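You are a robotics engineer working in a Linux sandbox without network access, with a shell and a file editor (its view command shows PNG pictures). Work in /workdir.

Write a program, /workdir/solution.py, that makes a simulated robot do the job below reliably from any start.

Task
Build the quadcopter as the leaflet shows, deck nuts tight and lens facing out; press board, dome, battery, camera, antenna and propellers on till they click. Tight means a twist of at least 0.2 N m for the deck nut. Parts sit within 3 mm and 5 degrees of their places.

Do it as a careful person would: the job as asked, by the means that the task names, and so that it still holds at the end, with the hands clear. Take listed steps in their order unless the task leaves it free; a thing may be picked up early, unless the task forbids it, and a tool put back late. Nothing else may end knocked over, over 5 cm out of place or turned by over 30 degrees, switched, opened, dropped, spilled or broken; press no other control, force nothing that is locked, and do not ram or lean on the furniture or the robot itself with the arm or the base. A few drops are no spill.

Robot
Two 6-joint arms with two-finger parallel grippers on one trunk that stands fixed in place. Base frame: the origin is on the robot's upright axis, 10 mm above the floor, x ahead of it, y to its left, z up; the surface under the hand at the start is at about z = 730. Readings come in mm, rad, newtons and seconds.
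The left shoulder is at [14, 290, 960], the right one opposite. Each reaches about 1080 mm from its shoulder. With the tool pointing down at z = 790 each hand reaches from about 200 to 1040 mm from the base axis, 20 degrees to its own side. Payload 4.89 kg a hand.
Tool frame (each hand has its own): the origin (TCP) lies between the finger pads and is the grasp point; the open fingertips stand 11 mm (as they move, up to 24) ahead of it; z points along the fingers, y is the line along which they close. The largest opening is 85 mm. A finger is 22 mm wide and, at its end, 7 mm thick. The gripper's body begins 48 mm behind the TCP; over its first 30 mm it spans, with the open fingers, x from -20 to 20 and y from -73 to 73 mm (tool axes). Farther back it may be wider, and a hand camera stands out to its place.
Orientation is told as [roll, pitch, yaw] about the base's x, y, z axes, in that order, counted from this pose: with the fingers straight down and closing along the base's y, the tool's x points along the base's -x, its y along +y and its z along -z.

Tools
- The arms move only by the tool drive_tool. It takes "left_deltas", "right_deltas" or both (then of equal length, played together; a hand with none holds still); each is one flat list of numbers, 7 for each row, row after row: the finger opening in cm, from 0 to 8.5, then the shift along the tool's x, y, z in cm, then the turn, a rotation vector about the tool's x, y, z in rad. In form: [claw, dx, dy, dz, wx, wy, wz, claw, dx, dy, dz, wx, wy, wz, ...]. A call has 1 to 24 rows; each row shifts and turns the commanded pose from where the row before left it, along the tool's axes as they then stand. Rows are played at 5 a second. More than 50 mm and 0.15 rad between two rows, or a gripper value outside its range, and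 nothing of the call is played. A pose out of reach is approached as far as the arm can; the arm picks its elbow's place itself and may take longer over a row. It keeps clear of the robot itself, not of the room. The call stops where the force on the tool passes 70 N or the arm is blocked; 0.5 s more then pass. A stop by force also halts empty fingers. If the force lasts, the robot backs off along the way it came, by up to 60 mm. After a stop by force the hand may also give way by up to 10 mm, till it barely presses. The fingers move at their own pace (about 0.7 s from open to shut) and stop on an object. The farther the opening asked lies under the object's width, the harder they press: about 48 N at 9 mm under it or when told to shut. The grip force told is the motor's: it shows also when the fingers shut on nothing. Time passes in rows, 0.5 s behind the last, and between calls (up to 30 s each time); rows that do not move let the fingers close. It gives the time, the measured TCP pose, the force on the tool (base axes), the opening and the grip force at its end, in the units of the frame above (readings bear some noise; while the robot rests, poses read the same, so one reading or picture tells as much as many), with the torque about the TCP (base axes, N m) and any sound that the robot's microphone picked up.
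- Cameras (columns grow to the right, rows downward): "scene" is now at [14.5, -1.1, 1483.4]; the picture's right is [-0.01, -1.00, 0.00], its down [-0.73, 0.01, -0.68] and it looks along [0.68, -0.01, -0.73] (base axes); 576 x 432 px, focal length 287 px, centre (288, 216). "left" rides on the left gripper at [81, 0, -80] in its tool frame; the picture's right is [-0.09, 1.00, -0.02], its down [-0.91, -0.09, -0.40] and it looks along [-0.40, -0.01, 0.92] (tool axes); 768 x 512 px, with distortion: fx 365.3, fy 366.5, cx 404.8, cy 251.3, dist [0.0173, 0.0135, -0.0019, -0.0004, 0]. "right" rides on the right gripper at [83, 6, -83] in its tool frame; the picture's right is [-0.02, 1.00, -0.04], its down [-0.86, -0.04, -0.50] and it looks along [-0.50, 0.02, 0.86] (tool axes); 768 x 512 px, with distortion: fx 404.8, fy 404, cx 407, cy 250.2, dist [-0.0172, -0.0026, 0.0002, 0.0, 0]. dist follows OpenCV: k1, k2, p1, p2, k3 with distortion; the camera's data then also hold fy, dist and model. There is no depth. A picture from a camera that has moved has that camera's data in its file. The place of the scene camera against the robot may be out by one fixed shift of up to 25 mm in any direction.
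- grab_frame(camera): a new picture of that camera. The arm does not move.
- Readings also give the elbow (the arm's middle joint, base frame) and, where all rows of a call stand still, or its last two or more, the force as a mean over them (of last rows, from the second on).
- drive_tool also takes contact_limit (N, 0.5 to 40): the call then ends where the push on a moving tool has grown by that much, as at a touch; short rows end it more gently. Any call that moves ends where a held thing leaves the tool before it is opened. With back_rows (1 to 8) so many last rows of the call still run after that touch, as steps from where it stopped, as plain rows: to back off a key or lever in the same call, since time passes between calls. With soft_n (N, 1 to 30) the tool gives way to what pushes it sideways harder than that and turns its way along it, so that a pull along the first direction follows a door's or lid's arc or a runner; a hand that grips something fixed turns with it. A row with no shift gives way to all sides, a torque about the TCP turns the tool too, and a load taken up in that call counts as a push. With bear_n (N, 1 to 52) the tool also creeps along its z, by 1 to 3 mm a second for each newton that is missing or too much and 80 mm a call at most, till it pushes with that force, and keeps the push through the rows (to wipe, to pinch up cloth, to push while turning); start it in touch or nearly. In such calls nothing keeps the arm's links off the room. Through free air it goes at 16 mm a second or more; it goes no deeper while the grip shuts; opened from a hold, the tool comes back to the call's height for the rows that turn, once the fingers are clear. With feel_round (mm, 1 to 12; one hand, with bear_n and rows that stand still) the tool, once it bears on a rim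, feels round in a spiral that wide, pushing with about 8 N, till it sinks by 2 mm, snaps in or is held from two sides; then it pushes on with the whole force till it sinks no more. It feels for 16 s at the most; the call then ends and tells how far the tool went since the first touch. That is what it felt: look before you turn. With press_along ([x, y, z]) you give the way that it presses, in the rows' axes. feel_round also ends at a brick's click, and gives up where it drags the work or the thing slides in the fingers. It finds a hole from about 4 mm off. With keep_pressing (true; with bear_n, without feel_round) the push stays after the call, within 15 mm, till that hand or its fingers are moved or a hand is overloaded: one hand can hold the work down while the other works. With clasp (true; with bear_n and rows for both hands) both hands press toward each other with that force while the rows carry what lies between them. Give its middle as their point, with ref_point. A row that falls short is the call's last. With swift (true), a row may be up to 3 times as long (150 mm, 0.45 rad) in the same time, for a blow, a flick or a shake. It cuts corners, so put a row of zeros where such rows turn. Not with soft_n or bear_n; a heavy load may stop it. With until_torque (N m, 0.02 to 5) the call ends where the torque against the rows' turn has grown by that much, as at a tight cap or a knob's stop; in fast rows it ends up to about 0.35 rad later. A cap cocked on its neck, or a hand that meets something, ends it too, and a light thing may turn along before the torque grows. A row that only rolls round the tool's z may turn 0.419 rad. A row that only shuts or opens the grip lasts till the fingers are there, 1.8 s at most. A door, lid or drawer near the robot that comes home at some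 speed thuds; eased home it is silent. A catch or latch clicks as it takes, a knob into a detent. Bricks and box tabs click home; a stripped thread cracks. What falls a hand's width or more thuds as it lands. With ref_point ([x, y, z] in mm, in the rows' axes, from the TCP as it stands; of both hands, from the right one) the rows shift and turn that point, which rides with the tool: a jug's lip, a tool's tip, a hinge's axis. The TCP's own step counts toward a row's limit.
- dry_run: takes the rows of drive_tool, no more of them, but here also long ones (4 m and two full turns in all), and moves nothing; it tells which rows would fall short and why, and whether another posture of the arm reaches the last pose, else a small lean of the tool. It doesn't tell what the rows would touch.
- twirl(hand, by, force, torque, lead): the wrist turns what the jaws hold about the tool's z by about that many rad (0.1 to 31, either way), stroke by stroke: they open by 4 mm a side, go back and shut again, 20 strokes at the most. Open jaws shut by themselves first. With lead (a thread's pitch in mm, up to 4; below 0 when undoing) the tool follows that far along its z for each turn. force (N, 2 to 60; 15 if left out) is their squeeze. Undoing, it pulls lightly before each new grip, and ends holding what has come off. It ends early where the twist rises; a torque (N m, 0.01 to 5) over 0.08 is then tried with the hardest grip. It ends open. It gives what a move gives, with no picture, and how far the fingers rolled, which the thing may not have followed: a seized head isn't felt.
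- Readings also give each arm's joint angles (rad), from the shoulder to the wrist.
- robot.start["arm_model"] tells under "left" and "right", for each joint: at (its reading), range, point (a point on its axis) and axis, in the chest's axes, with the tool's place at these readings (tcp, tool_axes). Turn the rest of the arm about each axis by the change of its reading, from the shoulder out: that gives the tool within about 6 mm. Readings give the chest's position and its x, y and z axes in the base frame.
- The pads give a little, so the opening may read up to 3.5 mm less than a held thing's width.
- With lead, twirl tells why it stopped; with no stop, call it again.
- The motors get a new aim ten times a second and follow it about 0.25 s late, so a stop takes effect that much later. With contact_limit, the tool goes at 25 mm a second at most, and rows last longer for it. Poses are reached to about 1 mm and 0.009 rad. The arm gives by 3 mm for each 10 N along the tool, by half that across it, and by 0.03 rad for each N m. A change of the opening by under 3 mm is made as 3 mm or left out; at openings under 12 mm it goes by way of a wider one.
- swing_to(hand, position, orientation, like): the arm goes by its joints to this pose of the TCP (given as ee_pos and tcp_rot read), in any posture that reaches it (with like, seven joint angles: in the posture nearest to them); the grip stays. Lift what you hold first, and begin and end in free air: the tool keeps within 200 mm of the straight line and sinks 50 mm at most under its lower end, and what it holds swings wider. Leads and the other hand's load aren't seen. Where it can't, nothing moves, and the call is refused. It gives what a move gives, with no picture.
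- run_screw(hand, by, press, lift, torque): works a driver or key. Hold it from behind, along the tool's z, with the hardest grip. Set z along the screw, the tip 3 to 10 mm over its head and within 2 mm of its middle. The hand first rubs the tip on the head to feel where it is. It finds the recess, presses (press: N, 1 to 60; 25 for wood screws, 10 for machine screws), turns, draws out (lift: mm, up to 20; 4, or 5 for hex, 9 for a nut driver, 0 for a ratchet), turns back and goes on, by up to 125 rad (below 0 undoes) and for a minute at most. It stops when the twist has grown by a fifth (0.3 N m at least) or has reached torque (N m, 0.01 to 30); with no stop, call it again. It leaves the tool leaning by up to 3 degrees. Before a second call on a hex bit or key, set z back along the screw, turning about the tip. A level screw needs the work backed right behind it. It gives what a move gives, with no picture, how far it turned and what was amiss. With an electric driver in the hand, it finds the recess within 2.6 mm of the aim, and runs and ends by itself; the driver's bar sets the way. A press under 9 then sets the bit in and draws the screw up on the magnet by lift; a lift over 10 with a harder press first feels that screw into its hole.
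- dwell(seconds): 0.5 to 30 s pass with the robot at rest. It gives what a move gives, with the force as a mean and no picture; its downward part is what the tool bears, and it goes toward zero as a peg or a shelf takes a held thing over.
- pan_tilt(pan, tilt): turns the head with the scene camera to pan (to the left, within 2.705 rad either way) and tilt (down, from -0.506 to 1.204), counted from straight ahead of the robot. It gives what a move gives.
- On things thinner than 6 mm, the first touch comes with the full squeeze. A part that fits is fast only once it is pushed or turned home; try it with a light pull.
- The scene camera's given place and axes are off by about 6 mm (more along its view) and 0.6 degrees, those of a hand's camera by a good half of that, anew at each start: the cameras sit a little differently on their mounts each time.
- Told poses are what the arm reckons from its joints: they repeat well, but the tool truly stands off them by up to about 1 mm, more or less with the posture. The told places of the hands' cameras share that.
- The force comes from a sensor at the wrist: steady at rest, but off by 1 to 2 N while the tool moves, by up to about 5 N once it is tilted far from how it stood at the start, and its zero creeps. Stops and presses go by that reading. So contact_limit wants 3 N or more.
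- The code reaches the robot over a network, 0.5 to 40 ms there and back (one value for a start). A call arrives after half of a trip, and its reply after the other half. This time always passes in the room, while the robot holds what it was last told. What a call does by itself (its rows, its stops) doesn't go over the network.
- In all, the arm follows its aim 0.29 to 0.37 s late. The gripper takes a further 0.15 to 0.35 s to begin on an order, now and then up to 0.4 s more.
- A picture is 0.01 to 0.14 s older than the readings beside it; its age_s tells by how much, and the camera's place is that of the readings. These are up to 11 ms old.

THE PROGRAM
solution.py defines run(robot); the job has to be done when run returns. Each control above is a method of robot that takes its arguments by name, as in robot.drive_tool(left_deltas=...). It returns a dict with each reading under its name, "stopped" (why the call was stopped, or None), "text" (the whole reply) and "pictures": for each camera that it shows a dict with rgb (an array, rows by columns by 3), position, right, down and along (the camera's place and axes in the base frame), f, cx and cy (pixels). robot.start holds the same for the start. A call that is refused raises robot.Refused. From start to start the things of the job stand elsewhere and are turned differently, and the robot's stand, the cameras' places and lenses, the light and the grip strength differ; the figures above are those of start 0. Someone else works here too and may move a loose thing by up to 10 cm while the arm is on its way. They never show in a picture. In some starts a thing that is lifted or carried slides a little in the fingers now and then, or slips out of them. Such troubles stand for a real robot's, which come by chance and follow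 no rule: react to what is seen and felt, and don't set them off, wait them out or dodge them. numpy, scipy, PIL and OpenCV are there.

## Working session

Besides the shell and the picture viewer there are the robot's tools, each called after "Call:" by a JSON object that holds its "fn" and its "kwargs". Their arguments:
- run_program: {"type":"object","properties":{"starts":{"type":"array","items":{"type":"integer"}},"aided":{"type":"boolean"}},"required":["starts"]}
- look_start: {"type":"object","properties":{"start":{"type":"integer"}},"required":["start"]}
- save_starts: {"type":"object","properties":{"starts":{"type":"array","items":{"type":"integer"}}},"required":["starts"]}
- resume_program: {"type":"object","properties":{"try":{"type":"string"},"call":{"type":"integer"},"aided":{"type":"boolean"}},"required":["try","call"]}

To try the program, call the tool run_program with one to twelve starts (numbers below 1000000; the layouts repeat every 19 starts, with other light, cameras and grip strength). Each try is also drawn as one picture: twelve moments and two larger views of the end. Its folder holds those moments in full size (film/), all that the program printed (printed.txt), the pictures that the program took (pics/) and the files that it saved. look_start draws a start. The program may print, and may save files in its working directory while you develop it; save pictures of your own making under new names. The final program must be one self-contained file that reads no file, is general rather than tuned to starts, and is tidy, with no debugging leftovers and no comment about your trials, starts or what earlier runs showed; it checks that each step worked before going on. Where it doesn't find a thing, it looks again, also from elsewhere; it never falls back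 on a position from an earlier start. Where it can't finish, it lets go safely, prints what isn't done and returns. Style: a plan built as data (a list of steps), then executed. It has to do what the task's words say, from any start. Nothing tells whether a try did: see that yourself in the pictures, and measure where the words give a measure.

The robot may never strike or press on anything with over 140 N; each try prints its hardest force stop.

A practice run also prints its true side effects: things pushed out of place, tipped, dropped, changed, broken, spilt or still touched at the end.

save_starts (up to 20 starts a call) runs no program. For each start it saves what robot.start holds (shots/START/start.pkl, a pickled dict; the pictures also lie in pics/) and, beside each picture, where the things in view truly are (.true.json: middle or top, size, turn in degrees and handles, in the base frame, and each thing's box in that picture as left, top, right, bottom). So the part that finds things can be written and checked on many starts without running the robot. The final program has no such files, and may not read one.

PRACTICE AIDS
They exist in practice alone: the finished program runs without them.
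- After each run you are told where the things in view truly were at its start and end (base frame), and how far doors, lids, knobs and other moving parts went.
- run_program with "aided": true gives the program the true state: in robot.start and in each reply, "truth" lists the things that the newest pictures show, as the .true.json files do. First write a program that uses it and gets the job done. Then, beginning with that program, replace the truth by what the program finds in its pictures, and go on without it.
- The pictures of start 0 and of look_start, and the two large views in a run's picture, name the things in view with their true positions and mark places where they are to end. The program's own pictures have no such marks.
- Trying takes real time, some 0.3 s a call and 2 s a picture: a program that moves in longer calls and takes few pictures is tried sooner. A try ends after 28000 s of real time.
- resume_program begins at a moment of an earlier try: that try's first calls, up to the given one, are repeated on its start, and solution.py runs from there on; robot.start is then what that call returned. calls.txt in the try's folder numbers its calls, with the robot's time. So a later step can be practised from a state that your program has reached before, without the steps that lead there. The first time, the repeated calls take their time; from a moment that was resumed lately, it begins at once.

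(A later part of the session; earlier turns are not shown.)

```bash
cd /workdir && cat src/g_handle.py
```

```text
# ----------------------------------------------------------------------------
# Looking about, and moving parts about the table
# ----------------------------------------------------------------------------

TABLE_Z = 735.0  # only a first guess
CARRY = 72.0  # the hand and its load travel this high above the table
STATIONS = ((480, 500), (690, 420), (690, 150), (680, -120), (480, -60), (480, 220))  # survey places, y to the hand's own side
SURVEY_Z = 1030.0
ASPECTS = ((-1.5, 0), (-0.7, -0.4), (0, 0.25), (0.7, -0.4), (1.5, 0))  # the hand's yaw and pitch for close pictures
SIGHT = np.array([-np.sin(0.28), 0.0, np.cos(0.28)])  # where a hand's camera sees best, in the tool's axes
LEANS = np.radians([0, 20, -20, 38, -38, 50, -50, 62, -62, 74, -74])  # of the tool from the vertical
MARGIN = 9.0  # the fingers open this much wider than the part


@dataclass
class Way:
    """How a hand takes a part, where it puts it, and which parts are in its way."""
    cost: float
    hand: Hand
    part: Part
    grip: np.ndarray
    width: float
    goal: np.ndarray
    blockers: list


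class Handler:
    """Both hands, and what they know of the table."""

    def __init__(self, robot):
        self.hands = [Hand(robot, "right", -1), Hand(robot, "left", 1)]
        self.table = Table(TABLE_Z, 1.0)
        self.active = self.hands[0]
        self.loose = [kind for kind in LOOSE for _ in range(kind.count)]
        self.site = np.zeros_like(self.table.mat)  # the cells to keep clear for building
        self.snags = []  # tool poses at which a grasp has failed

    @property
    def frame(self):
        """The frame with all that is fitted to it, as one part."""
        return next((part for part in self.table.parts if part.kind is FRAME), None)

    @property
    def missing(self):
        """The kinds of the loose parts whose places are not known."""
        return list((Counter(self.loose) - Counter(part.kind for part in self.table.parts)).elements())

    # Moving

    def travel(self, hand, pose, opening=None):
        """Go to a tool pose by a route over everything on the table, with the other hand out of the way."""
        for other in self.hands:
            if other is not hand and not other.steadying and pose is not hand.parking and apart(other.pose, other.parking)[0] > 20:
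                self.travel(other, other.parking)
        self.active, points = hand, self.bulk(hand)
        height = max(self.over(hand, tool)[2, 3] for tool in [hand.aim, *hand.route(pose, 0, 0)])

        def room(poses):
            return min(self.table.room(apply(tool, points[::5])).min() for tool in poses)

        wanted = min(10.0, room([shift(z=max(0.0, height - end[2, 3])) @ end for end in (hand.aim, pose)]) - 1)
        for lift, bow in ((0, 0), (0, 60), (0, 140), (WALL_HEIGHT - CARRY + 20, 0)):
            route = hand.route(pose, height + lift, bow)
            if room([pose] * (len(route) < 2) + [tool for tool in route if tool[2, 3] > height - 1] or [pose]) >= wanted:
                break
        stopped = hand.drive(route, opening, rest=1)
        if stopped or apart(hand.pose, pose)[0] > 5:
            raise Setback(f"the {hand.side} hand did not get where it was sent ({stopped or 'it fell short'})")

    def bulk(self, hand):
        """Points on a hand and its load, in the tool's axes."""
        load = [apply(hand.held.pose, hand.held.shape.corners)] if hand.held else []
        return np.vstack([hand.outline(hand.width), oblong(11, 12, fingertip(0)), *load])

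    def over(self, hand, pose):
        """The tool pose at travelling height above a pose."""
        return shift(z=self.table.z + CARRY - apply(pose, self.bulk(hand))[:, 2].min()) @ pose

    def viewpoint(self, hand, target, yaw, pitch):
        """A free tool pose within reach from which the hand's camera sees a point from close by, or None."""
        pose = turn(z=yaw) @ DOWN @ turn(y=pitch)
        pose[:3, 3] = target - pose[:3, :3] @ (hand.mount[:3, 3] + 220 * SIGHT)
        pose[2, 3] = max(pose[2, 3], self.over(hand, pose)[2, 3] + 10)
        for _ in range(14):
            if hand.chain.solve(pose) is None:
                pose = shift(*15 * unit(np.array([600, hand.sign * 300]) - pose[:2, 3]), 10) @ pose
            elif self.table.room(apply(pose, hand.outline(WIDE))).min() < 20:
                pose = shift(-12, 0, 10) @ pose
            else:
                return pose
        return None

    # Looking

    def look_from(self, hand, poses):
        views = []
        for pose in poses:
            if pose is not None:
                self.travel(hand, pose, WIDE)
                views.append(hand.look())
        return views

    def look_over(self, hand):
        """Pictures of the hand's half of the table."""
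        return self.look_from(hand, [shift(x, hand.sign * y, SURVEY_Z) @ DOWN for x, y in STATIONS])

    def look_round(self, hand, point):
        """Close pictures of a point from several sides."""
        return self.look_from(hand, [self.viewpoint(hand, point, yaw, pitch) for yaw, pitch in ASPECTS])

    def get_bearings(self):
        """Find the frame, and on it the cameras' true places, the kit's size and the table's height; then find the rest."""
        surveys = [self.look_over(hand) for hand in self.hands]
        views = sum(surveys, [])
        rough = spot_frame(views, TABLE_Z)
        if rough is None:
            raise Setback("the frame is not to be seen")
        self.table.outline([Sheet(view, TABLE_Z) for view in views])
        fits = []
        for hand, survey in zip(self.hands[::-1], surveys[::-1]):
            close = self.look_round(hand, apply(rough, (-11, 0, 14)))
            hand.correction, pose, scale, score = calibrate(in_sight(close + survey, sized_frame(1.0), rough), rough)
            dbg("calibrated", hand.side, P6(hand.correction), P6(pose), scale, score)  #DBG
            if score < 0.25:
                raise Setback("the pictures of the frame do not agree")
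            fits.append((pose[2, 3], scale))
            for view in survey:
                view.pose = view.told @ hand.correction
        self.table = Table(*np.mean(fits, axis=0))
        self.table.parts = [Part(FRAME, self.table.shapes[FRAME], levelled(pose, self.table.z))]
        sheets = [Sheet(view, self.table.z) for view in views]
        self.table.outline(sheets)
        self.table.spot(self.loose, sheets)
        self.table.outline(sheets)
        self.table.chart(sheets)
        dbg_table(self)  #DBG

    def review(self, views):
        """Bring the known parts' poses up to date with new pictures, and forget those parts that are gone."""
        for part in list(self.table.parts):
            near = in_sight(views, part.shape, part.pose, 0.6)[:3]
            if len(near) < 2 or self.table.follow(part, near):
                continue
            if part.kind is not FRAME:
                self.table.parts.remove(part)
            else:
                self.refind(part, near)

    def refind(self, frame, views):
        """Find the frame after it has moved. With its arms on, it looks much the same after each quarter turn."""
        self.table.parts.remove(frame)
        fit = Part(FRAME, frame.shape, frame.pose, score=0.0)
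        for span, swing in ((30, 0.6), (130, np.pi)):
            pose = align(views, frame.shape, frame.pose, span, 1.5 + span / 50, swing) if fit.score < SURE else fit.pose
            poses = [align(views, frame.shape, pose @ turn(z=k * np.pi / 2), 5, 1, 0.06) for k in range(4)]
            fit = max(fit, *(self.table.settle(replace(frame, pose=pose), views) for pose in poses), key=lambda part: part.score)
        dbg("REFIND", fit.score, P6(inverse(frame.pose) @ fit.pose))  #DBG
        if fit.score < FAIR and (found := Hunt(self.table, views, frame.middle).find(FRAME, frame.shape)):
            fit = self.table.settle(found, views)
        self.table.parts.append(fit if fit.score > FAIR else frame)

    def examine(self, place):
        """Look closely at what lies about a place, and hunt there for the missing parts."""
        hand = max(self.hands, key=lambda hand: hand.sign * place[1] + 120 * (hand is self.active))
        dbg("EXAMINE", place)  #DBG
        views = self.look_round(hand, np.r_[place[:2], self.table.z + 20])
        self.review(views)
        for kind in self.missing if views else ():
            found = Hunt(self.table, views, place).find(kind, self.table.shapes[kind])
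            if found:
                self.table.parts.append(self.table.settle(found, views))

    def survey(self):
        """Look the whole table over again; then, while parts are missing, look closely wherever one of them may be."""
        views = [view for hand in self.hands for view in self.look_over(hand)]
        self.review(views)
        sheets = [Sheet(view, self.table.z) for view in views]
        self.table.chart(sheets)
        for place in self.table.leads(self.missing, sheets)[:5] + [self.frame.middle]:
            if self.missing:
                self.examine(place)
        self.table.chart(sheets)
        dbg_table(self)  #DBG

    def parts_of(self, kind):
        if not any(part.kind is kind for part in self.table.parts):
            self.survey()
        parts = [part for part in self.table.parts if part.kind is kind]
        if not parts:
            raise Setback(f"no {kind.name} is to be seen")
        return parts

    # Choosing a hand and a grip

    def grips(self, listed):
        """Tool poses in a part's axes, each with its width."""
        scale = self.table.scale
        return [(shift(x * scale, 0, z * scale + fingertip(width * scale)) @ turn(z=np.radians(angle + flip)) @ DOWN, width * scale)
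                for x, z, width, angle in listed for flip in (0, 180)]

    def pinches(self, part):
        """Like grips, but from all sides, for a part that lies anyhow."""
        level = np.arctan2(part.pose[2, 0], -part.pose[2, 1])
        for x, z, width, axis in part.kind.pinches:
            point, width = apply(part.pose, self.table.scale * np.array([x, 0, z])), self.table.scale * width
            lines = [(part.pose @ turn(z=level + np.radians(angle)))[:3, 0] for angle in ALL_ROUND] if axis == ROUND else [part.pose[:3, axis]]
            shut, opened = gripper(round(width)), gripper(round(width + MARGIN))
            for line, sign, lean, depth in itertools.product([line for line in lines if abs(line[2]) < 0.75], SIGNS, LEANS, (2.5, 7)):
                tool, along = shift(*point), unit(line * line[2] - UP)
                tool[:3, :3] = np.column_stack([np.cross(sign * line, along), sign * line, along])
                tool = tool @ turn(y=lean) @ shift(5 * np.sin(2 * lean), 0, depth - fingertip(width))
                tool = shift(z=max(0.0, self.table.z + 1 - apply(tool, np.vstack([shut.corners, opened.corners]))[:, 2].min())) @ tool
                across, _, ahead = apply(inverse(tool), point)
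                gap = min(part.distance(apply(tool, opened.points)).min(), opened.distance(apply(inverse(tool) @ part.pose, part.shape.points)).min())
                if abs(across) < 10 and ahead < fingertip(width) - 0.5 and gap > 0.3:
                    yield inverse(part.pose) @ tool, width

    def strain(self, hand, pose, opening, part):
        """How awkward it is to hold a part with the tool at a pose, and which other parts the hand would touch there."""
        joints, points = hand.chain.solve(pose), apply(pose, hand.outline(opening))
        if joints is None or any(hand.chain.solve(near) is None for near in (shift(z=CARRY + 20) @ pose, pose @ shift(z=-CARRY))):
            return np.inf, []
        wrist = np.vstack([joint + lathe([(45, -55), (60, 0)], sides=8) for joint in hand.chain.forward(joints)[1][3:5]])
        if wrist[:, 2].min() < self.table.z + CARRY or (points[:, 2] < self.table.z + 0.2 + 8 * (norm(points - pose[:3, 3]) > 70)).any():
            return np.inf, []
        cost, blockers = 0.02 * joints[-1] ** 2 + 2 * max(0.0, 1 - self.table.room(np.vstack([points, wrist])).min() / 12) ** 2, []
        points = points[points[:, 2] < self.table.z + CARRY]
        for other in self.table.around(pose[:3, 3], part):
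            gap, beside = (other.distance(points + lift * UP).min(initial=99) for lift in (0, 4))
            cost += max(0, 1 - beside / 5) ** 2
            if gap < (0.3 if other.kind is FRAME else 1.5):
                blockers.append(other)
        return cost + 10 * len(blockers) + 100 * (self.frame in blockers), blockers

    def grasps(self, part, grips):
        """The ways to take a part, as yet with no goal."""
        for hand, (grip, width) in itertools.product(self.hands, grips):
            cost, blockers = self.strain(hand, part.pose @ grip, width + MARGIN, part)
            cost += 0.3 * (hand is not self.active)
            cost += sum(3 * (distance < 8 and angle < 0.4) for distance, angle in (apart(snag, part.pose @ grip) for snag in self.snags))
            if cost < np.inf:
                yield Way(cost, hand, part, grip, width, None, blockers)

    def onward(self, way, goal, extra=0.0):
        """The way with a goal."""
        cost, blockers = self.strain(way.hand, goal @ way.grip, way.width + MARGIN, way.part)
        return replace(way, cost=way.cost + cost + extra, goal=goal, blockers=way.blockers + blockers)

    def free_spots(self, part, place):
        """Places off the site where there is room to put a part down, from the handiest one on."""
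        taken = (self.site | ~self.table.mat | (self.table.clutter < 8) | (self.table.wall < 50)).astype(np.uint8)
        for other in self.table.parts:
            if other is not part or not part.rests:
                paint(taken, apply(other.pose, other.shape.corners))
        lack = np.maximum(0, part.shape.radius + 28 - distances(taken > 0))
        cost = norm(GRID - place[:2]) + 0.7 * norm(GRID - [580, np.clip(place[1], -300, 300)]) + 15 * lack + 1e4 * (lack > 18)
        for _ in range(8):
            spot = GRID.reshape(-1, 2)[cost.argmin()]
            if cost.min() < 1e4:
                yield spot
            cost[norm(GRID - spot) < 60] = np.inf

    def upturned(self, way, lean):
        """The way with, as its goal, the pose on the table that is as upright as a tool with that lean can make it."""
        rest = way.part.kind.rests[0]
        spin = swivel((rest @ way.grip)[:3, 2], -UP)
        left = max(0.0, norm(spin) - lean)
        goal = turn(*unit(spin) * left) @ rest @ shift(*-way.part.shape.middle)
        tool, bottom = goal @ way.grip, apply(goal, way.part.shape.corners)[:, 2].min()
        fingers = np.vstack([gripper(round(way.width + margin)).corners for margin in (0, MARGIN)])
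        drop = max(0.0, bottom + 0.5 - apply(tool, fingers)[:, 2].min())
        cost = 1.5 * (left > 0) + 4 * left + 0.3 * drop + abs(tool[2, 1]) + 2 + tool[2, 2] + (way.part.pose @ way.grip)[2, 2]
        return replace(way, cost=way.cost + cost, goal=shift(z=self.table.z + drop - bottom) @ goal)

    def way_aside(self, part):
        """The best way to a free spot, which also brings the part as far upright as may be; None if there is none."""
        spots, found = list(self.free_spots(part, part.middle)), Way(np.inf, *[None] * 6)
        for grips, handicap in ((self.grips(part.kind.grips * (tilt(part.pose) < 0.6)), 0.0), (self.pinches(part), 1.0)):
            drafts = [] if found.cost < 1.5 else [self.upturned(way, lean) for way in self.grasps(part, grips) for lean in LEANS[3::2]]
            for way in sorted({(way.hand, way.goal.tobytes(), way.grip.tobytes()): way for way in drafts}.values(), key=lambda way: way.cost)[:60]:
                for (rank, spot), angle in itertools.product(enumerate(spots), np.arange(8) * np.pi / 4):
                    if way.cost + handicap + 0.3 * rank < found.cost - 0.05:
                        found = cheapest([found, self.onward(way, shift(*spot) @ turn(z=angle) @ way.goal, handicap + 0.3 * rank)]) or found
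        return cheapest([found])

    # Taking and putting down

    def pick(self, way):
        """Take a part, and see how it sits in the hand."""
        hand, part = way.hand, way.part
        dbg("pick", part.kind.name, hand.side, way.cost, P6(part.pose), "grip", P6(way.grip @ DOWN))  #DBG
        tool, views = part.pose @ way.grip, []
        self.travel(hand, tool @ shift(z=-np.clip((self.over(hand, tool) - tool)[2, 3], 45, 72)), way.width + MARGIN)
        for standoff in (min(36, fingertip(way.width) + 6 - apply(inverse(way.grip), part.shape.corners)[:, 2].min()), 0):
            views.append(hand.look())
            if not self.table.follow(part, views, least=FAIR if part.rests else FAINT) or not self.table.shows(views[-1], part):
                raise Setback(f"the {part.kind.name} is not where it was")
            if hand.feel(part.pose @ way.grip @ shift(z=-standoff)) > 2.2:
                self.snags.append(part.pose @ way.grip)
                raise Setback(f"the fingers met something on their way to the {part.kind.name}")
        hand.grip(0)
        if abs(hand.width + 1.3 - way.width) > 2.8:
            self.snags.append(part.pose @ way.grip)
            raise Setback(f"the {part.kind.name} is not well between the fingers")
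        view = hand.look()
        self.table.follow(part, [view], 2, least=FAINT)
        self.table.parts.remove(part)
        hand.held, hand.held_width = replace(part, pose=inverse(view.tool) @ part.pose), hand.width
        dbg("in hand", P6(way.grip @ hand.held.pose))  #DBG
        out = self.way_out(hand)
        if out.any():
            hand.feel(shift(*out) @ hand.aim)
        hand.rise(20)

    def way_out(self, hand):
        """The shortest level shift after which the held part can be lifted without catching on another."""
        points = apply(hand.pose, np.vstack([apply(hand.held.pose, hand.held.shape.points[::3]), hand.outline(hand.width)]))
        points, others = points[points[:, 2] < self.table.z + CARRY], self.table.around(hand.pose[:3, 3])

        def catches(out):
            path = [*np.linspace(0, out, 5)[1:], *(out + height * UP for height in range(4, 40, 4))]
            return sum((other.distance(points + step) < -1).sum() for step in path for other in others)

        if catches(np.zeros(3)) < 4:
            return np.zeros(3)
        return min(lathe([(0, 0), (8, 1), (16, 1), (28, 1), (45, 1)], sides=12)[11:], key=lambda out: catches(out) + 0.2 * norm(out))

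    def regard(self, hand):
        """Take a picture and update from it how the part sits in the hand; give the view, with that part as a blocker."""
        view, part = hand.look(), hand.held
        pose, pads = view.tool @ part.pose, view.tool @ turn(x=np.pi / 2)
        found = refine([view], [(part.shape, pose)], (1, 0.001, 1, 1e-5, 1e-5, 1e-5), axes=pads)
        score = edge_score([view], part.shape, found) / part.kind.crisp
        dbg("regard", score, P6(inverse(view.tool) @ found @ inverse(part.pose)))  #DBG
        if score < FAIR or apart(pose, found)[0] > 0.5:
            slid = align([view], part.shape, pose, 8, 0.8, 0.25, axes=pads)
            slid = refine([view], [(part.shape, slid)], (1, 2, 0.3, 0.002, 0.002, 0.1), axes=pads, prior=pose)
            dbg("slid?", edge_score([view], part.shape, slid) / part.kind.crisp, P6(inverse(view.tool) @ slid @ inverse(part.pose)))  #DBG
            doubt = 0.03 + 0.02 * apart(found, slid)[0]
            score, found = best([(score, found), (edge_score([view], part.shape, slid) / part.kind.crisp - doubt, slid)])
            dbg("SLID", score, P6(inverse(view.tool) @ found @ inverse(part.pose)))  #DBG
        if score < FAINT:
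            raise Setback(f"the {part.kind.name} has shifted in the fingers")
        part.pose = inverse(view.tool) @ found
        view.blockers.append((part.shape, found, 1.0))
        return view

    def let_go(self, hand):
        """Open the fingers and draw them back; give the part as it should then lie."""
        part = hand.part_with()
        hand.grip(hand.held_width + MARGIN)
        hand.back_off(40)
        return part

    def release(self, hand):
        """Let a part go on the table, and see how it comes to lie."""
        part = self.let_go(hand)
        steady = part.kind is FRAME or (part.pose @ inverse(part.kind.rests[0]))[2, 2] > 0.97
        if steady:
            self.table.parts.append(part)
        if not steady or not self.table.follow(part, [hand.look()]):
            self.examine(part.middle)

    def move(self, way, depth=0):
        """Carry out a way, or else clear the first part that is in it."""
        for blocker in way.blockers:
            if blocker.kind is not FRAME and depth < 3:
                return self.set_aside(blocker, depth + 1)
        hand = way.hand
        self.pick(way)
        self.travel(hand, self.over(hand, way.goal @ way.grip))
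        self.regard(hand)
        tool = way.goal @ inverse(hand.held.pose)
        dbg("put", P6(way.goal), np.degrees(tilt(way.goal)), np.degrees(tilt(tool @ DOWN)))  #DBG
        if hand.feel(shift(z=5) @ tool) > 2 or hand.feel(shift(z=-4) @ tool, 8) > 8:
            raise Setback(f"something is in the way of the {way.part.kind.name}")
        self.release(hand)
        if self.missing and not way.part.rests and way.part.kind is PLATE:
            self.examine(way.part.middle)

    def set_aside(self, part, depth=0):
        way = self.way_aside(part)
        if way is None:
            raise Setback(f"there is no way to move the {part.kind.name}")
        self.move(way, depth)

    def stand_clear(self):
        """Get the hands off the work and empty."""
        for hand in sorted(self.hands, key=lambda hand: hand.steadying):
            hand.take(hand.robot.dwell(seconds=0.5))
            hand.resync()
            hand.steadying = False
            if norm(hand.force) > 5:
                hand.ease()
            if not hand.held and hand.opening < hand.width - 2:
                hand.grip(hand.width + MARGIN)
            hand.rise(max(0.0, (self.over(hand, hand.aim) - hand.aim)[2, 3]))
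        for hand in self.hands:
            if hand.held:
                self.unload(hand)

    def unload(self, hand):
        """Lower what the hand holds on to a free spot till it touches, and let go."""
        middle = apply(hand.pose, hand.held.middle)
        for spot in self.free_spots(hand.held, middle):
            pose = self.over(hand, shift(*spot - middle[:2]) @ hand.pose)
            if self.strain(hand, shift(z=5 - CARRY) @ pose, hand.width + MARGIN, None)[0] < 5:
                self.travel(hand, pose)
                break
        hand.feel(shift(z=-CARRY - 10) @ self.over(hand, hand.aim), 15)
        self.release(hand)

    def recover(self):
        """After a setback: get the hands clear, and find out how things lie now."""
        slipped, self.active.slipped = self.active.slipped, None
        place = slipped.middle if slipped else self.active.pose[:3, 3]
        if slipped and slipped.kind is FRAME:
            self.table.parts.append(replace(slipped, pose=levelled(slipped.pose, self.table.z)))
        self.stand_clear()
        if self.frame:
            self.examine(place)
            if not slipped or slipped.kind in self.missing:
                self.survey()


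def cheapest(ways):
    return min((way for way in ways if way.cost < np.inf), key=lambda way: way.cost, default=None)
```

```bash
cd /workdir && cat src/h_build.py src/i_plan.py
```

```text
# ----------------------------------------------------------------------------
# Building
# ----------------------------------------------------------------------------

SITE_REACH = 780.0  # how far the frame may be from either arm's upright axis
TIGHT = 0.2  # N m
STROKE = 2.8  # the wrist turns a nut from minus to plus this angle
FORCES = (12, 22, 32, 42, 52)  # a part is pressed with one after the other till it clicks


@dataclass(frozen=True, eq=False)
class Seat:
    """Where a part goes on its host, which is another seat's part or else the frame."""
    kind: Kind
    pose: np.ndarray
    lead: float  # at this height above its seat the part meets its pegs or rim
    play: float  # at this height it is safely on them
    host: "Seat" = None
    tips: bool = False  # pressing the part home would tip the frame, unless the other hand holds that down
    bay: tuple = ()  # half the length and width of a part that goes into a square rim


def footprint(pose):
    """Convex outlines that cover the finished quadcopter and the fingers that work on it."""
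    return [apply(pose, oblong(118, 52, at=(-9, 0))), *(apply(pose @ turn(z=sign * np.pi / 4), oblong(145, 34)) for sign in SIGNS)]


def painted(outlines):
    layer = np.zeros(GRID.shape[:2], np.uint8)
    for outline in outlines:
        paint(layer, outline)
    return layer > 0


class Builder(Handler):
    """The steps of the plan."""

    def __init__(self, robot):
        super().__init__(robot)
        self.fitted = {}  # for each seat, its part's pose in the frame's axes
        self.fast = set()  # the seats whose parts have clicked or are screwed down
        self.rigid = False  # the arms and the plate have been measured as the nuts hold them

    # The site

    def site_costs(self, poses, trapped):
        """For poses of the frame: how far each lacks room, is awkward for the hands or needs things moved."""
        table, origin, centres = self.table, shift(600), poses[:, :2, 3]
        points = GRID[::4, ::4][painted(footprint(origin))[::4, ::4]] - origin[:2, 3]
        spots = cells(points @ poses[:, :2, :2].transpose(0, 2, 1) + centres[:, None]).astype(np.float32)
        cost = np.maximum(0, 6 - sample(table.clutter, spots).min(1)) + np.maximum(0, sample(distances(table.mat), spots).max(1) - 5)
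        cost += 0.2 * np.maximum(0, 170 - sample(table.wall, cells(centres))) + 0.004 * norm(centres - [620, 0])
        cost += sum(np.maximum(0, norm(centres - hand.chain.points[0, :2]) - SITE_REACH) for hand in self.hands)
        cost += 20 * np.maximum(0, np.abs((poses[:, :2, 0] * unit(centres)).sum(1)) - 0.55)
        moves = [apart(levelled(self.frame.pose, table.z), pose) for pose in poses]
        cost += [(0.7 + len(self.fitted)) * (distance > 0.1) + 0.004 * distance + 0.3 * angle for distance, angle in moves]
        for part in table.parts:
            if part.kind is not FRAME:
                gap = sample(distances(painted([apply(part.pose, part.shape.corners)])), spots).min(1)
                cost += 100 * (gap < 15) if part is trapped else gap < 6
        return cost

    def choose_site(self, trapped):
        """A pose for the frame with room round it, with an end toward each hand and with few parts to be moved."""
        now = levelled(self.frame.pose, self.table.z)
        places = np.array([shift(x, y, self.table.z) for x in range(430, 800, 10) for y in range(-290, 300, 10)])
        batches = [now[None]] + [places @ turn(z=heading(now) + angle) for angle in np.radians(np.arange(-90, 91, 15))]
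        cost = np.concatenate([self.site_costs(poses, trapped) for poses in batches])
        dbg("site", cost.min(), cost[0], P6(np.vstack(batches)[cost.argmin()]), "frame", P6(self.frame.pose))  #DBG
        return np.vstack(batches)[cost.argmin()]

    def intruders(self):
        """The loose parts on the site."""
        return [part for part in self.table.parts if part.kind is not FRAME and (painted([apply(part.pose, part.shape.corners)]) & self.site).any()]

    def take_site(self, trapped=None):
        """Make room and put the frame there, away from a part that may be trapped under it."""
        site = self.choose_site(trapped)
        self.site = painted(footprint(site))
        for _ in range(24):
            distance, angle = apart(site, self.frame.pose)
            if self.intruders() or tilt(self.frame.pose) > 0.6:
                self.set_aside([*self.intruders(), self.frame][0])
            elif distance < 4 and angle < 0.04 and self.frame.rests:
                return
            elif way := cheapest(self.onward(way, site) for way in self.grasps(self.frame, self.grips(FRAME.grips))):
                self.move(way)
            else:
                self.set_aside(self.frame)
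        raise Setback("the frame does not get to its site")

    def set_out(self, _):
        """Put the frame where both hands can work on it, and see that all else still lies where it did."""
        self.take_site()
        self.survey()

    # What is fitted

    def place_of(self, seat):
        """The pose that a seat's part is to have."""
        host = self.frame.pose @ self.fitted.get(seat.host, np.eye(4))
        return host @ shift(*(self.table.scale - 1) * seat.pose[:3, 3]) @ seat.pose

    def spins(self, seat):
        """The turns in which a part fits its seat."""
        folds = seat.kind.folds or 12
        return [turn(z=2 * np.pi * k / folds) for k in range(folds)]

    def bodies(self, *but):
        """The frame (seat None) and the fitted parts, but for some, as blockers."""
        return [(self.table.shapes[seat.kind if seat else FRAME], self.frame.pose @ pose, -0.1)
                for seat, pose in {None: np.eye(4), **self.fitted}.items() if seat not in but]

    def record(self, seat, pose):
        """Make a part one with the frame or, with no pose, count it as loose again."""
        if pose is None:
            del self.fitted[seat]
        else:
            self.fitted[seat] = inverse(self.frame.pose) @ pose
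        self.loose = list((Counter({kind: kind.count for kind in LOOSE}) - Counter(seat.kind for seat in self.fitted)).elements())
        members = [(FRAME, np.eye(4))] + [(seat.kind, pose) for seat, pose in self.fitted.items()]
        self.frame.shape = Shape(*([apply(pose, self.table.scale * corners) for kind, pose in members for corners in kind.solids[group]]
                                   for group in range(3)), pitch=2.5)

    def locate(self, views, seat, reaches=(5, 3, 2, 1.5)):
        """The pose of the bare frame (seat None) or of one fitted part, which has some play on it."""
        shape, pose = self.table.shapes[seat.kind if seat else FRAME], self.frame.pose @ self.fitted.get(seat, np.eye(4))
        found = refine(views, [(shape, pose)], RESTING, reaches, self.bodies(seat))
        dbg("host", seat and seat.kind.name, P6(inverse(pose) @ found), edge_score(views, shape, found, self.bodies(seat)))  #DBG
        return found

    def measure(self, _):
        """See from all round just where the nuts have clamped the arms and the plate."""
        views = self.look_round(self.active, self.frame.middle)
        if not self.table.follow(self.frame, views, 10, 0.2):
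            raise Setback("the quadcopter is not where it was")
        poses = {seat: self.locate(views, seat) for seat in (None, *self.fitted)}
        self.frame.pose = poses.pop(None)
        for seat, pose in poses.items():
            self.record(seat, pose)
            dbg("measured", seat.kind.name, P6(inverse(self.place_of(seat)) @ pose))  #DBG
        self.rigid = True

    def sight(self, view, seat):
        """Find the quadcopter in a picture and then, more exactly, the seat's host. Gives the pose for the seat's part."""
        view.blockers += [(gripper(round(hand.width)), hand.pose, 3) for hand in self.hands if hand.steadying]
        if not any(self.table.follow(self.frame, [view], *search) for search in ((5, 0.06), (20, 0.4), (2, 0, FAINT))):
            raise Setback("the quadcopter is not where it was")
        if seat.host:
            self.fitted[seat.host] = inverse(self.frame.pose) @ self.locate([view], seat.host)
        elif not self.rigid:
            self.frame.pose = self.locate([view], None, (2, 1.5))
        return self.place_of(seat)

    def sits(self, views, seat):
        """Whether pictures show a fitted part on its seat."""
        shape, others = self.table.shapes[seat.kind], self.bodies(seat) + [part.body() for part in self.intruders()]
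        found = self.frame.pose @ self.fitted[seat]
        if len(views) > 1:
            found = align(views, shape, found, 2, 0.7, 0.06, others)
        found = refine(views, [(shape, found)], (0.1, 0.1, 2, 0.003, 0.003, 0.05), (5, 3, 2, 1.5), others)
        score, gap = edge_score(views, shape, found, others) / seat.kind.crisp, (found - self.place_of(seat))[2, 3]
        dbg("INSPECT", seat.kind.name, score, P6(inverse(self.place_of(seat)) @ found))  #DBG
        return score > FAIR and gap < (2.5 if seat in self.fast else seat.play)

    def inspect(self, hand, seat):
        view = hand.look()
        self.sight(view, seat)
        if not self.sits([view], seat):
            raise Setback(f"the {seat.kind.name} does not seem to sit on its seat")

    def review(self, views):
        """Also see that the parts that only lie on their seats still do."""
        super().review(views)
        for seat in [seat for seat in self.fitted if seat not in self.fast]:
            pose = self.frame.pose @ self.fitted[seat]
            near = [view for view in in_sight(views, self.table.shapes[seat.kind], pose) if norm(view.eye - pose[:3, 3]) < 300]
            if len(near) > 1 and not self.sits(near, seat):
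                self.record(seat, None)

    # Laying a part on its seat

    def fetch(self, seat):
        """Take a part for a seat, after setting it straight or clearing the way if need be. None if one lies on the seat."""
        for _ in range(12):
            self.site, place = painted(footprint(self.frame.pose)), self.place_of(seat)
            parts = sorted(self.intruders(), key=lambda part: (part.kind is seat.kind, -part.middle[2]))[:1] or self.parts_of(seat.kind)
            for part in self.table.parts:
                if part.kind is seat.kind and self.lies_on(part, seat):
                    self.table.parts.remove(part)
                    return self.record(seat, part.pose)
            grasps = [way for part in parts if part.kind is seat.kind and part.upright for way in self.grasps(part, self.grips(part.kind.grips))]
            way = cheapest(self.onward(way, place @ spin, 0.004 * norm((place @ spin @ way.grip @ way.hand.mount - self.frame.pose)[:2, 3]))
                           for way in sorted(grasps, key=lambda way: way.cost)[:8] for spin in self.spins(seat))
            if way and not way.blockers:
                cramp = min(grasp.cost for grasp in grasps)
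                detour = cramp > 2.5 and self.way_aside(way.part)
                if detour and detour.cost < cramp - 1:
                    self.move(detour)
                    continue
                self.pick(way)
                return way
            part = way.blockers[0] if way and self.frame not in way.blockers else parts[0]
            way = self.way_aside(part)
            if way and self.frame not in way.blockers:
                self.move(way)
            else:
                self.take_site(part)
        raise Setback(f"there is no way to bring the {seat.kind.name} to its seat")

    def lies_on(self, part, seat):
        """Whether a loose part has come to lie on its seat's pegs or in its rim."""
        miss = inverse(self.place_of(seat)) @ part.pose
        askew = seat.kind.folds in (1, 2) and min(apart(miss, spin)[1] for spin in self.spins(seat)) > 0.07
        return norm(miss[:2, 3]) < 1.5 and miss[2, 3] < seat.play and tilt(miss) < 0.1 and not askew

    def home_in(self, hand, goal):
        """Bring the held part to a pose, as nearly as the arm's steps of a millimetre allow."""
        hand.line(goal @ inverse(hand.held.pose), 40, rest=1)
        for _ in range(3):
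            miss = (goal - hand.pose @ hand.held.pose)[:2, 3]
            if np.abs(miss).max() < 0.6:
                break
            hand.line(shift(*miss.round()) @ hand.aim, rest=1)

    def hook_in(self, hand, seat, goal):
        """Dip one corner of the held part into its bay, draw it into the bay's own corner and tip the part level there."""
        half, goal = self.table.scale * np.array(seat.bay), inverse(self.frame.pose) @ goal
        signs = np.array(max(CORNERS, key=lambda signs: norm(apply(goal, [*half * signs, 0]))))
        corner, lean = goal @ shift(*half * signs), np.cross(UP, [*2.1 * signs / half, 0])

        def tool(reach, height, share):
            return self.frame.pose @ about(corner, [*reach * signs, height, *lean * share]) @ goal @ inverse(hand.held.pose)

        hand.feel(tool(-2.5, 8, 1))
        if hand.feel(tool(-2.5, 2.3, 1), 15) < 1.2:
            hand.feel(tool(1.5, 2.3, 1), 8)
            self.sight(self.regard(hand), seat)
            dbg("HOOKED", P6(inverse(self.frame.pose @ corner) @ hand.pose @ hand.held.pose @ shift(*half * signs))[:3] * [*signs, 1])  #DBG
            hand.drive([tool(1.2, 2.3, share) for share in np.linspace(1, 0, 7)], rest=1, contact_limit=8)
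        if tilt(hand.aim @ hand.held.pose) > 0.03:
            hand.line(tool(0, seat.lead + 2, 0), 30, rest=1)

    def enter(self, way, seat):
        """Lower the held part on to its pegs or into its rim."""
        hand, spin, lead = way.hand, inverse(self.place_of(seat)) @ way.goal, seat.lead * self.table.scale
        self.travel(hand, self.over(hand, way.goal @ inverse(hand.held.pose)))
        goal = self.sight(self.regard(hand), seat) @ spin
        if hand.feel(shift(z=lead + 4) @ goal @ inverse(hand.held.pose)) > 2:
            raise Setback(f"something is in the way of the {seat.kind.name}")
        hand.heard = ""

        def gap():
            return 0.0 if "snap" in hand.heard else (hand.pose @ hand.held.pose - goal)[2, 3]

        for offset in [(0, 0), (0, 0), *ring(0.8, sides=4), *ring(1.4, sides=8)]:
            goal = shift(*offset[:2]) @ self.sight(self.regard(hand), seat) @ spin
            if seat.bay:
                self.hook_in(hand, seat, goal)
            else:
                self.home_in(hand, shift(z=lead + 2) @ goal)
            hand.feel(shift(z=-gap() - 2) @ hand.aim, 8)
            if gap() > seat.play:
                hand.bear(8)
            dbg("GAP", seat.kind.name, np.array(offset[:2]), P6(inverse(shift(*-np.array(offset[:2])) @ goal) @ hand.pose @ hand.held.pose), gap())  #DBG
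            if gap() <= seat.play:
                goal = self.sight(self.regard(hand), seat) @ spin
                dbg("ENTERED", P6(inverse(goal) @ hand.pose @ hand.held.pose))  #DBG
                if "snap" in hand.heard or gap() <= seat.play + 1 and norm((hand.pose @ hand.held.pose - goal)[:2, 3]) < 2:
                    return
            hand.line(shift(z=lead + 3 - gap()) @ hand.pose, 40, rest=1)
        raise Setback(f"the {seat.kind.name} does not go on to its seat")

    def lay(self, seat, push=False):
        """Put a part on its seat and, if told so, push it home before letting go."""
        way = seat not in self.fitted and self.fetch(seat)
        if not way:
            return
        self.enter(way, seat)
        self.push_home(way.hand, seat, FORCES * push)
        miss = inverse(self.place_of(seat)) @ self.let_go(way.hand).pose
        self.record(seat, self.place_of(seat) @ shift(z=seat.lead * (seat.play > seat.lead)) @ turn(z=heading(miss)))
        self.inspect(way.hand, seat)

    # Making it fast

    def push_home(self, hand, seat, forces):
        """Bear ever harder on a part till it clicks or the fingers slide over it, and ease off."""
        level = hand.pose[2, 3]
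        for force in forces:
            if "snap" not in hand.heard and hand.pose[2, 3] > level - 5:
                hand.bear(force, 5)
                dbg("PRESS", seat.kind.name, force, hand.pose[2, 3] - level, hand.force, hand.heard)  #DBG
        hand.ease()
        if "snap" in hand.heard:
            self.fast.add(seat)

    def approach(self, seat, grips):
        """Bring a free hand over a fitted part, with its camera away from the other hand. Gives the way that it takes."""
        part = Part(seat.kind, self.table.shapes[seat.kind], shift(z=3) @ self.frame.pose @ self.fitted[seat])
        ways = [way for way in self.grasps(part, grips) if not way.hand.steadying]
        for way in ways:
            tool = part.pose @ way.grip
            way.cost += 0.2 * apart(way.hand.pose, tool)[1] - 0.05 * sum(apart(hand.pose, tool @ way.hand.mount)[0] for hand in self.hands if hand.steadying)
        if not (way := cheapest(ways)):
            raise Setback(f"the {seat.kind.name} is out of reach")
        self.travel(way.hand, shift(z=35) @ part.pose @ way.grip, way.width and way.width + MARGIN)
        self.sight(way.hand.look(), seat)
        return way

    def steady(self, seat):
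        """Keep the frame from tipping or turning: the hand on the side away from a seat grips a motor there and bears on it."""
        scale, place, centre = self.table.scale, self.place_of(seat)[:3, 3], self.frame.pose[:3, 3]
        helper = max(self.hands, key=lambda hand: hand.sign * np.cross(place, centre)[2])
        motors = [pose @ shift(scale * (MOTOR_RADIUS - HOLES_RADIUS), 0, 15 * scale) for arm, pose in self.fitted.items()
                  if arm.kind in (RED_ARM, YELLOW_ARM) and pose[0, 3] * seat.pose[0, 3] < 0]
        grips = [(motor @ turn(y=lean) @ turn(z=np.pi) @ DOWN @ shift(z=-fingertip(24 * scale)), 24 * scale) for motor in motors for lean in (0.45, 0.33)]
        ways = [replace(way, cost=way.cost - helper.sign * np.cross(unit(place), apply(self.frame.pose @ way.grip, -200 * UP))[2] / 200)
                for way in self.grasps(self.frame, grips) if way.hand is helper]
        dbg("steady", helper.side, [way.cost for way in ways])  #DBG
        if not (way := cheapest(ways)):
            self.take_site()
            raise Setback("no motor was within reach to hold the frame by")
        self.travel(helper, self.frame.pose @ way.grip @ shift(z=-45), way.width + MARGIN)
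        self.sight(helper.look(), seat)
        if helper.feel(self.frame.pose @ way.grip) > 3:
            raise Setback("the fingers met something on their way to hold the frame")
        helper.grip(0)
        if abs(helper.width + 1.3 - way.width) > 2.8:
            raise Setback("the motor is not well between the fingers")
        helper.bear(14 if seat.tips else 5, keep_pressing=True)
        helper.steadying = True

    def press_on(self, seat):
        """Put a part on its seat and press it till it clicks: between the fingers, or else with their tips."""
        fresh = seat not in self.fitted and not seat.tips
        self.lay(seat, fresh)
        crown = self.table.shapes[seat.kind].corners[:, 2].max() / self.table.scale
        for listed in (seat.kind.grips, [(0, crown, 0, angle) for angle in ALL_ROUND])[fresh:]:
            if seat in self.fast:
                return
            if seat.tips:
                self.steady(seat)
            way = self.approach(seat, self.grips(listed))
            way.hand.heard = ""
            if way.hand.feel(shift(z=2 if way.width else -2) @ self.frame.pose @ self.fitted[seat] @ way.grip, 20) > seat.play + 2:
                raise Setback(f"the fingers met something on their way to the {seat.kind.name}")
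            way.hand.grip(0)
            self.push_home(way.hand, seat, FORCES)
            self.stand_clear()
            self.inspect(way.hand, seat)
        if seat not in self.fast:
            print(f"The {seat.kind.name} sits on its seat and was pressed with full force, but no click was heard.")

    def screw_on(self, seat):
        """Put a nut on its stud, run it down stroke by stroke, the last ones slowly, and make it tight."""
        quick = 5 * (seat not in self.fitted)
        self.lay(seat)
        if seat in self.fast:
            return
        self.steady(seat)
        way = self.approach(seat, self.grips([(0, 7.5, 20, angle) for angle in ALL_ROUND]))
        hand, seated, twist = way.hand, False, 0.0
        for stroke in range(14):
            hand.roll(-STROKE)
            hand.feel(shift(*(self.sight(hand.look(), seat) @ way.grip)[:3, 3]) @ turn(z=heading(hand.aim @ DOWN)) @ DOWN)
            zero, level = hand.twist, hand.pose[2, 3]
            hand.grip(0)
            if abs(hand.width + 1 - way.width) > 2.5:
                raise Setback("the deck nut is not between the fingers")
            zero = (zero + hand.twist) / 2
            hand.bear(8, 3)
            seated = seated or hand.roll(STROKE, 0.4 if stroke < quick else 0.12, bear_n=8, until_torque=0.12)
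            while seated and hand.wrist < STROKE - 0.1 and twist < 1.6 * TIGHT and hand.pose[2, 3] > level - 3:
                hand.roll(hand.wrist + 0.06, rest=1, bear_n=8)
                twist = max(twist, hand.twist - zero)
            dbg("STROKE", hand.pose[2, 3] - level, hand.wrist, twist)  #DBG
            hand.ease()
            hand.grip(way.width + MARGIN)
            if twist > 1.35 * TIGHT:
                break
            hand.rise(6)
        else:
            raise Setback("the deck nut does not get tight")
        self.record(seat, self.place_of(seat))
        self.fast |= set(self.fitted)
        self.stand_clear()
        self.inspect(hand, seat)


# ----------------------------------------------------------------------------
# The plan
# ----------------------------------------------------------------------------

TRIES = 10


@dataclass(frozen=True)
class Step:
    text: str
    action: callable
    seat: Seat = None


def make_plan():
    """The steps in the leaflet's order. The frame's x points to its camera bay."""
    motors = ((YELLOW_ARM, YELLOW_PROPELLER, 45), (RED_ARM, RED_PROPELLER, 135), (YELLOW_ARM, YELLOW_PROPELLER, -135), (RED_ARM, RED_PROPELLER, -45))
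    arms = [Seat(kind, turn(z=np.radians(angle)) @ shift(HOLES_RADIUS, 0, FRAME_TOP), 7.5, 2.5) for kind, _, angle in motors]
    plate = Seat(PLATE, shift(z=ARM_TOP), 10.5, 2.5)
    nuts = [Seat(NUT, shift(sign * STUD_X, 0, DECK_TOP), 5.2, 7) for sign in SIGNS]
    clicking = [Seat(BOARD, shift(z=BOSS_TOP - ARM_TOP), 6, 4, plate),
                Seat(DOME, shift(z=DECK_TOP - ARM_TOP), 4.5, 3, plate),
                Seat(ANTENNA, shift(ANTENNA_X, 0, FRAME_TOP) @ turn(z=np.pi / 2), 8, 5, tips=True),
                Seat(CAMERA, shift(CAMERA_X, 0, FRAME_TOP), 4.8, 3.3, tips=True, bay=(10, 10)),
                Seat(BATTERY, shift(BATTERY_X, 0, FRAME_TOP) @ turn(z=np.pi / 2), 4.8, 3.3, tips=True, bay=(28, 12))]
    clicking += [Seat(kind, shift(MOTOR_RADIUS - HOLES_RADIUS, 0, MOTOR_TOP - FRAME_TOP), 7.8, 5, arm) for (_, kind, _), arm in zip(motors, arms)]
    return [Step("find the parts", lambda builder, _: builder.get_bearings()),
            Step("set out the frame", Builder.set_out),
            *(Step(f"lay a {seat.kind.name} on the frame", Builder.lay, seat) for seat in (*arms, plate)),
            *(Step("screw a deck nut on", Builder.screw_on, seat) for seat in nuts),
            Step("look the clamped arms over", Builder.measure),
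            *(Step(f"press the {seat.kind.name} on", Builder.press_on, seat) for seat in clicking)]


def run(robot):
    builder, plan, done, setbacks = Builder(robot), make_plan(), set(), Counter()
    dbg_begin(builder, plan, done)  #DBG

    def left():
        return [step for step in plan if step not in done or step.seat and step.seat not in builder.fitted]

    def attempt(action, *arguments):
        try:
            action(*arguments)
        except (Setback, robot.Refused) as setback:
            print(f"Setback: {setback}")
            dbg_setback(setback)  #DBG
            return False
        return True

    in_order = True
    in_order = OPT.get("in_order", True)  #DBG
    while left() and setbacks[step := left()[0]] < TRIES:
        dbg_step(builder, step, in_order)  #DBG
        if not in_order:
            in_order = attempt(builder.recover)
        elif in_order := attempt(step.action, builder, step.seat):
            done.add(step)
        setbacks[step] += not in_order
    if left():
        any(attempt(builder.stand_clear) for _ in range(3))
        print("Not done:", "; ".join(step.text for step in left()))
    for hand in builder.hands:
        attempt(builder.travel, hand, hand.parking)
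```

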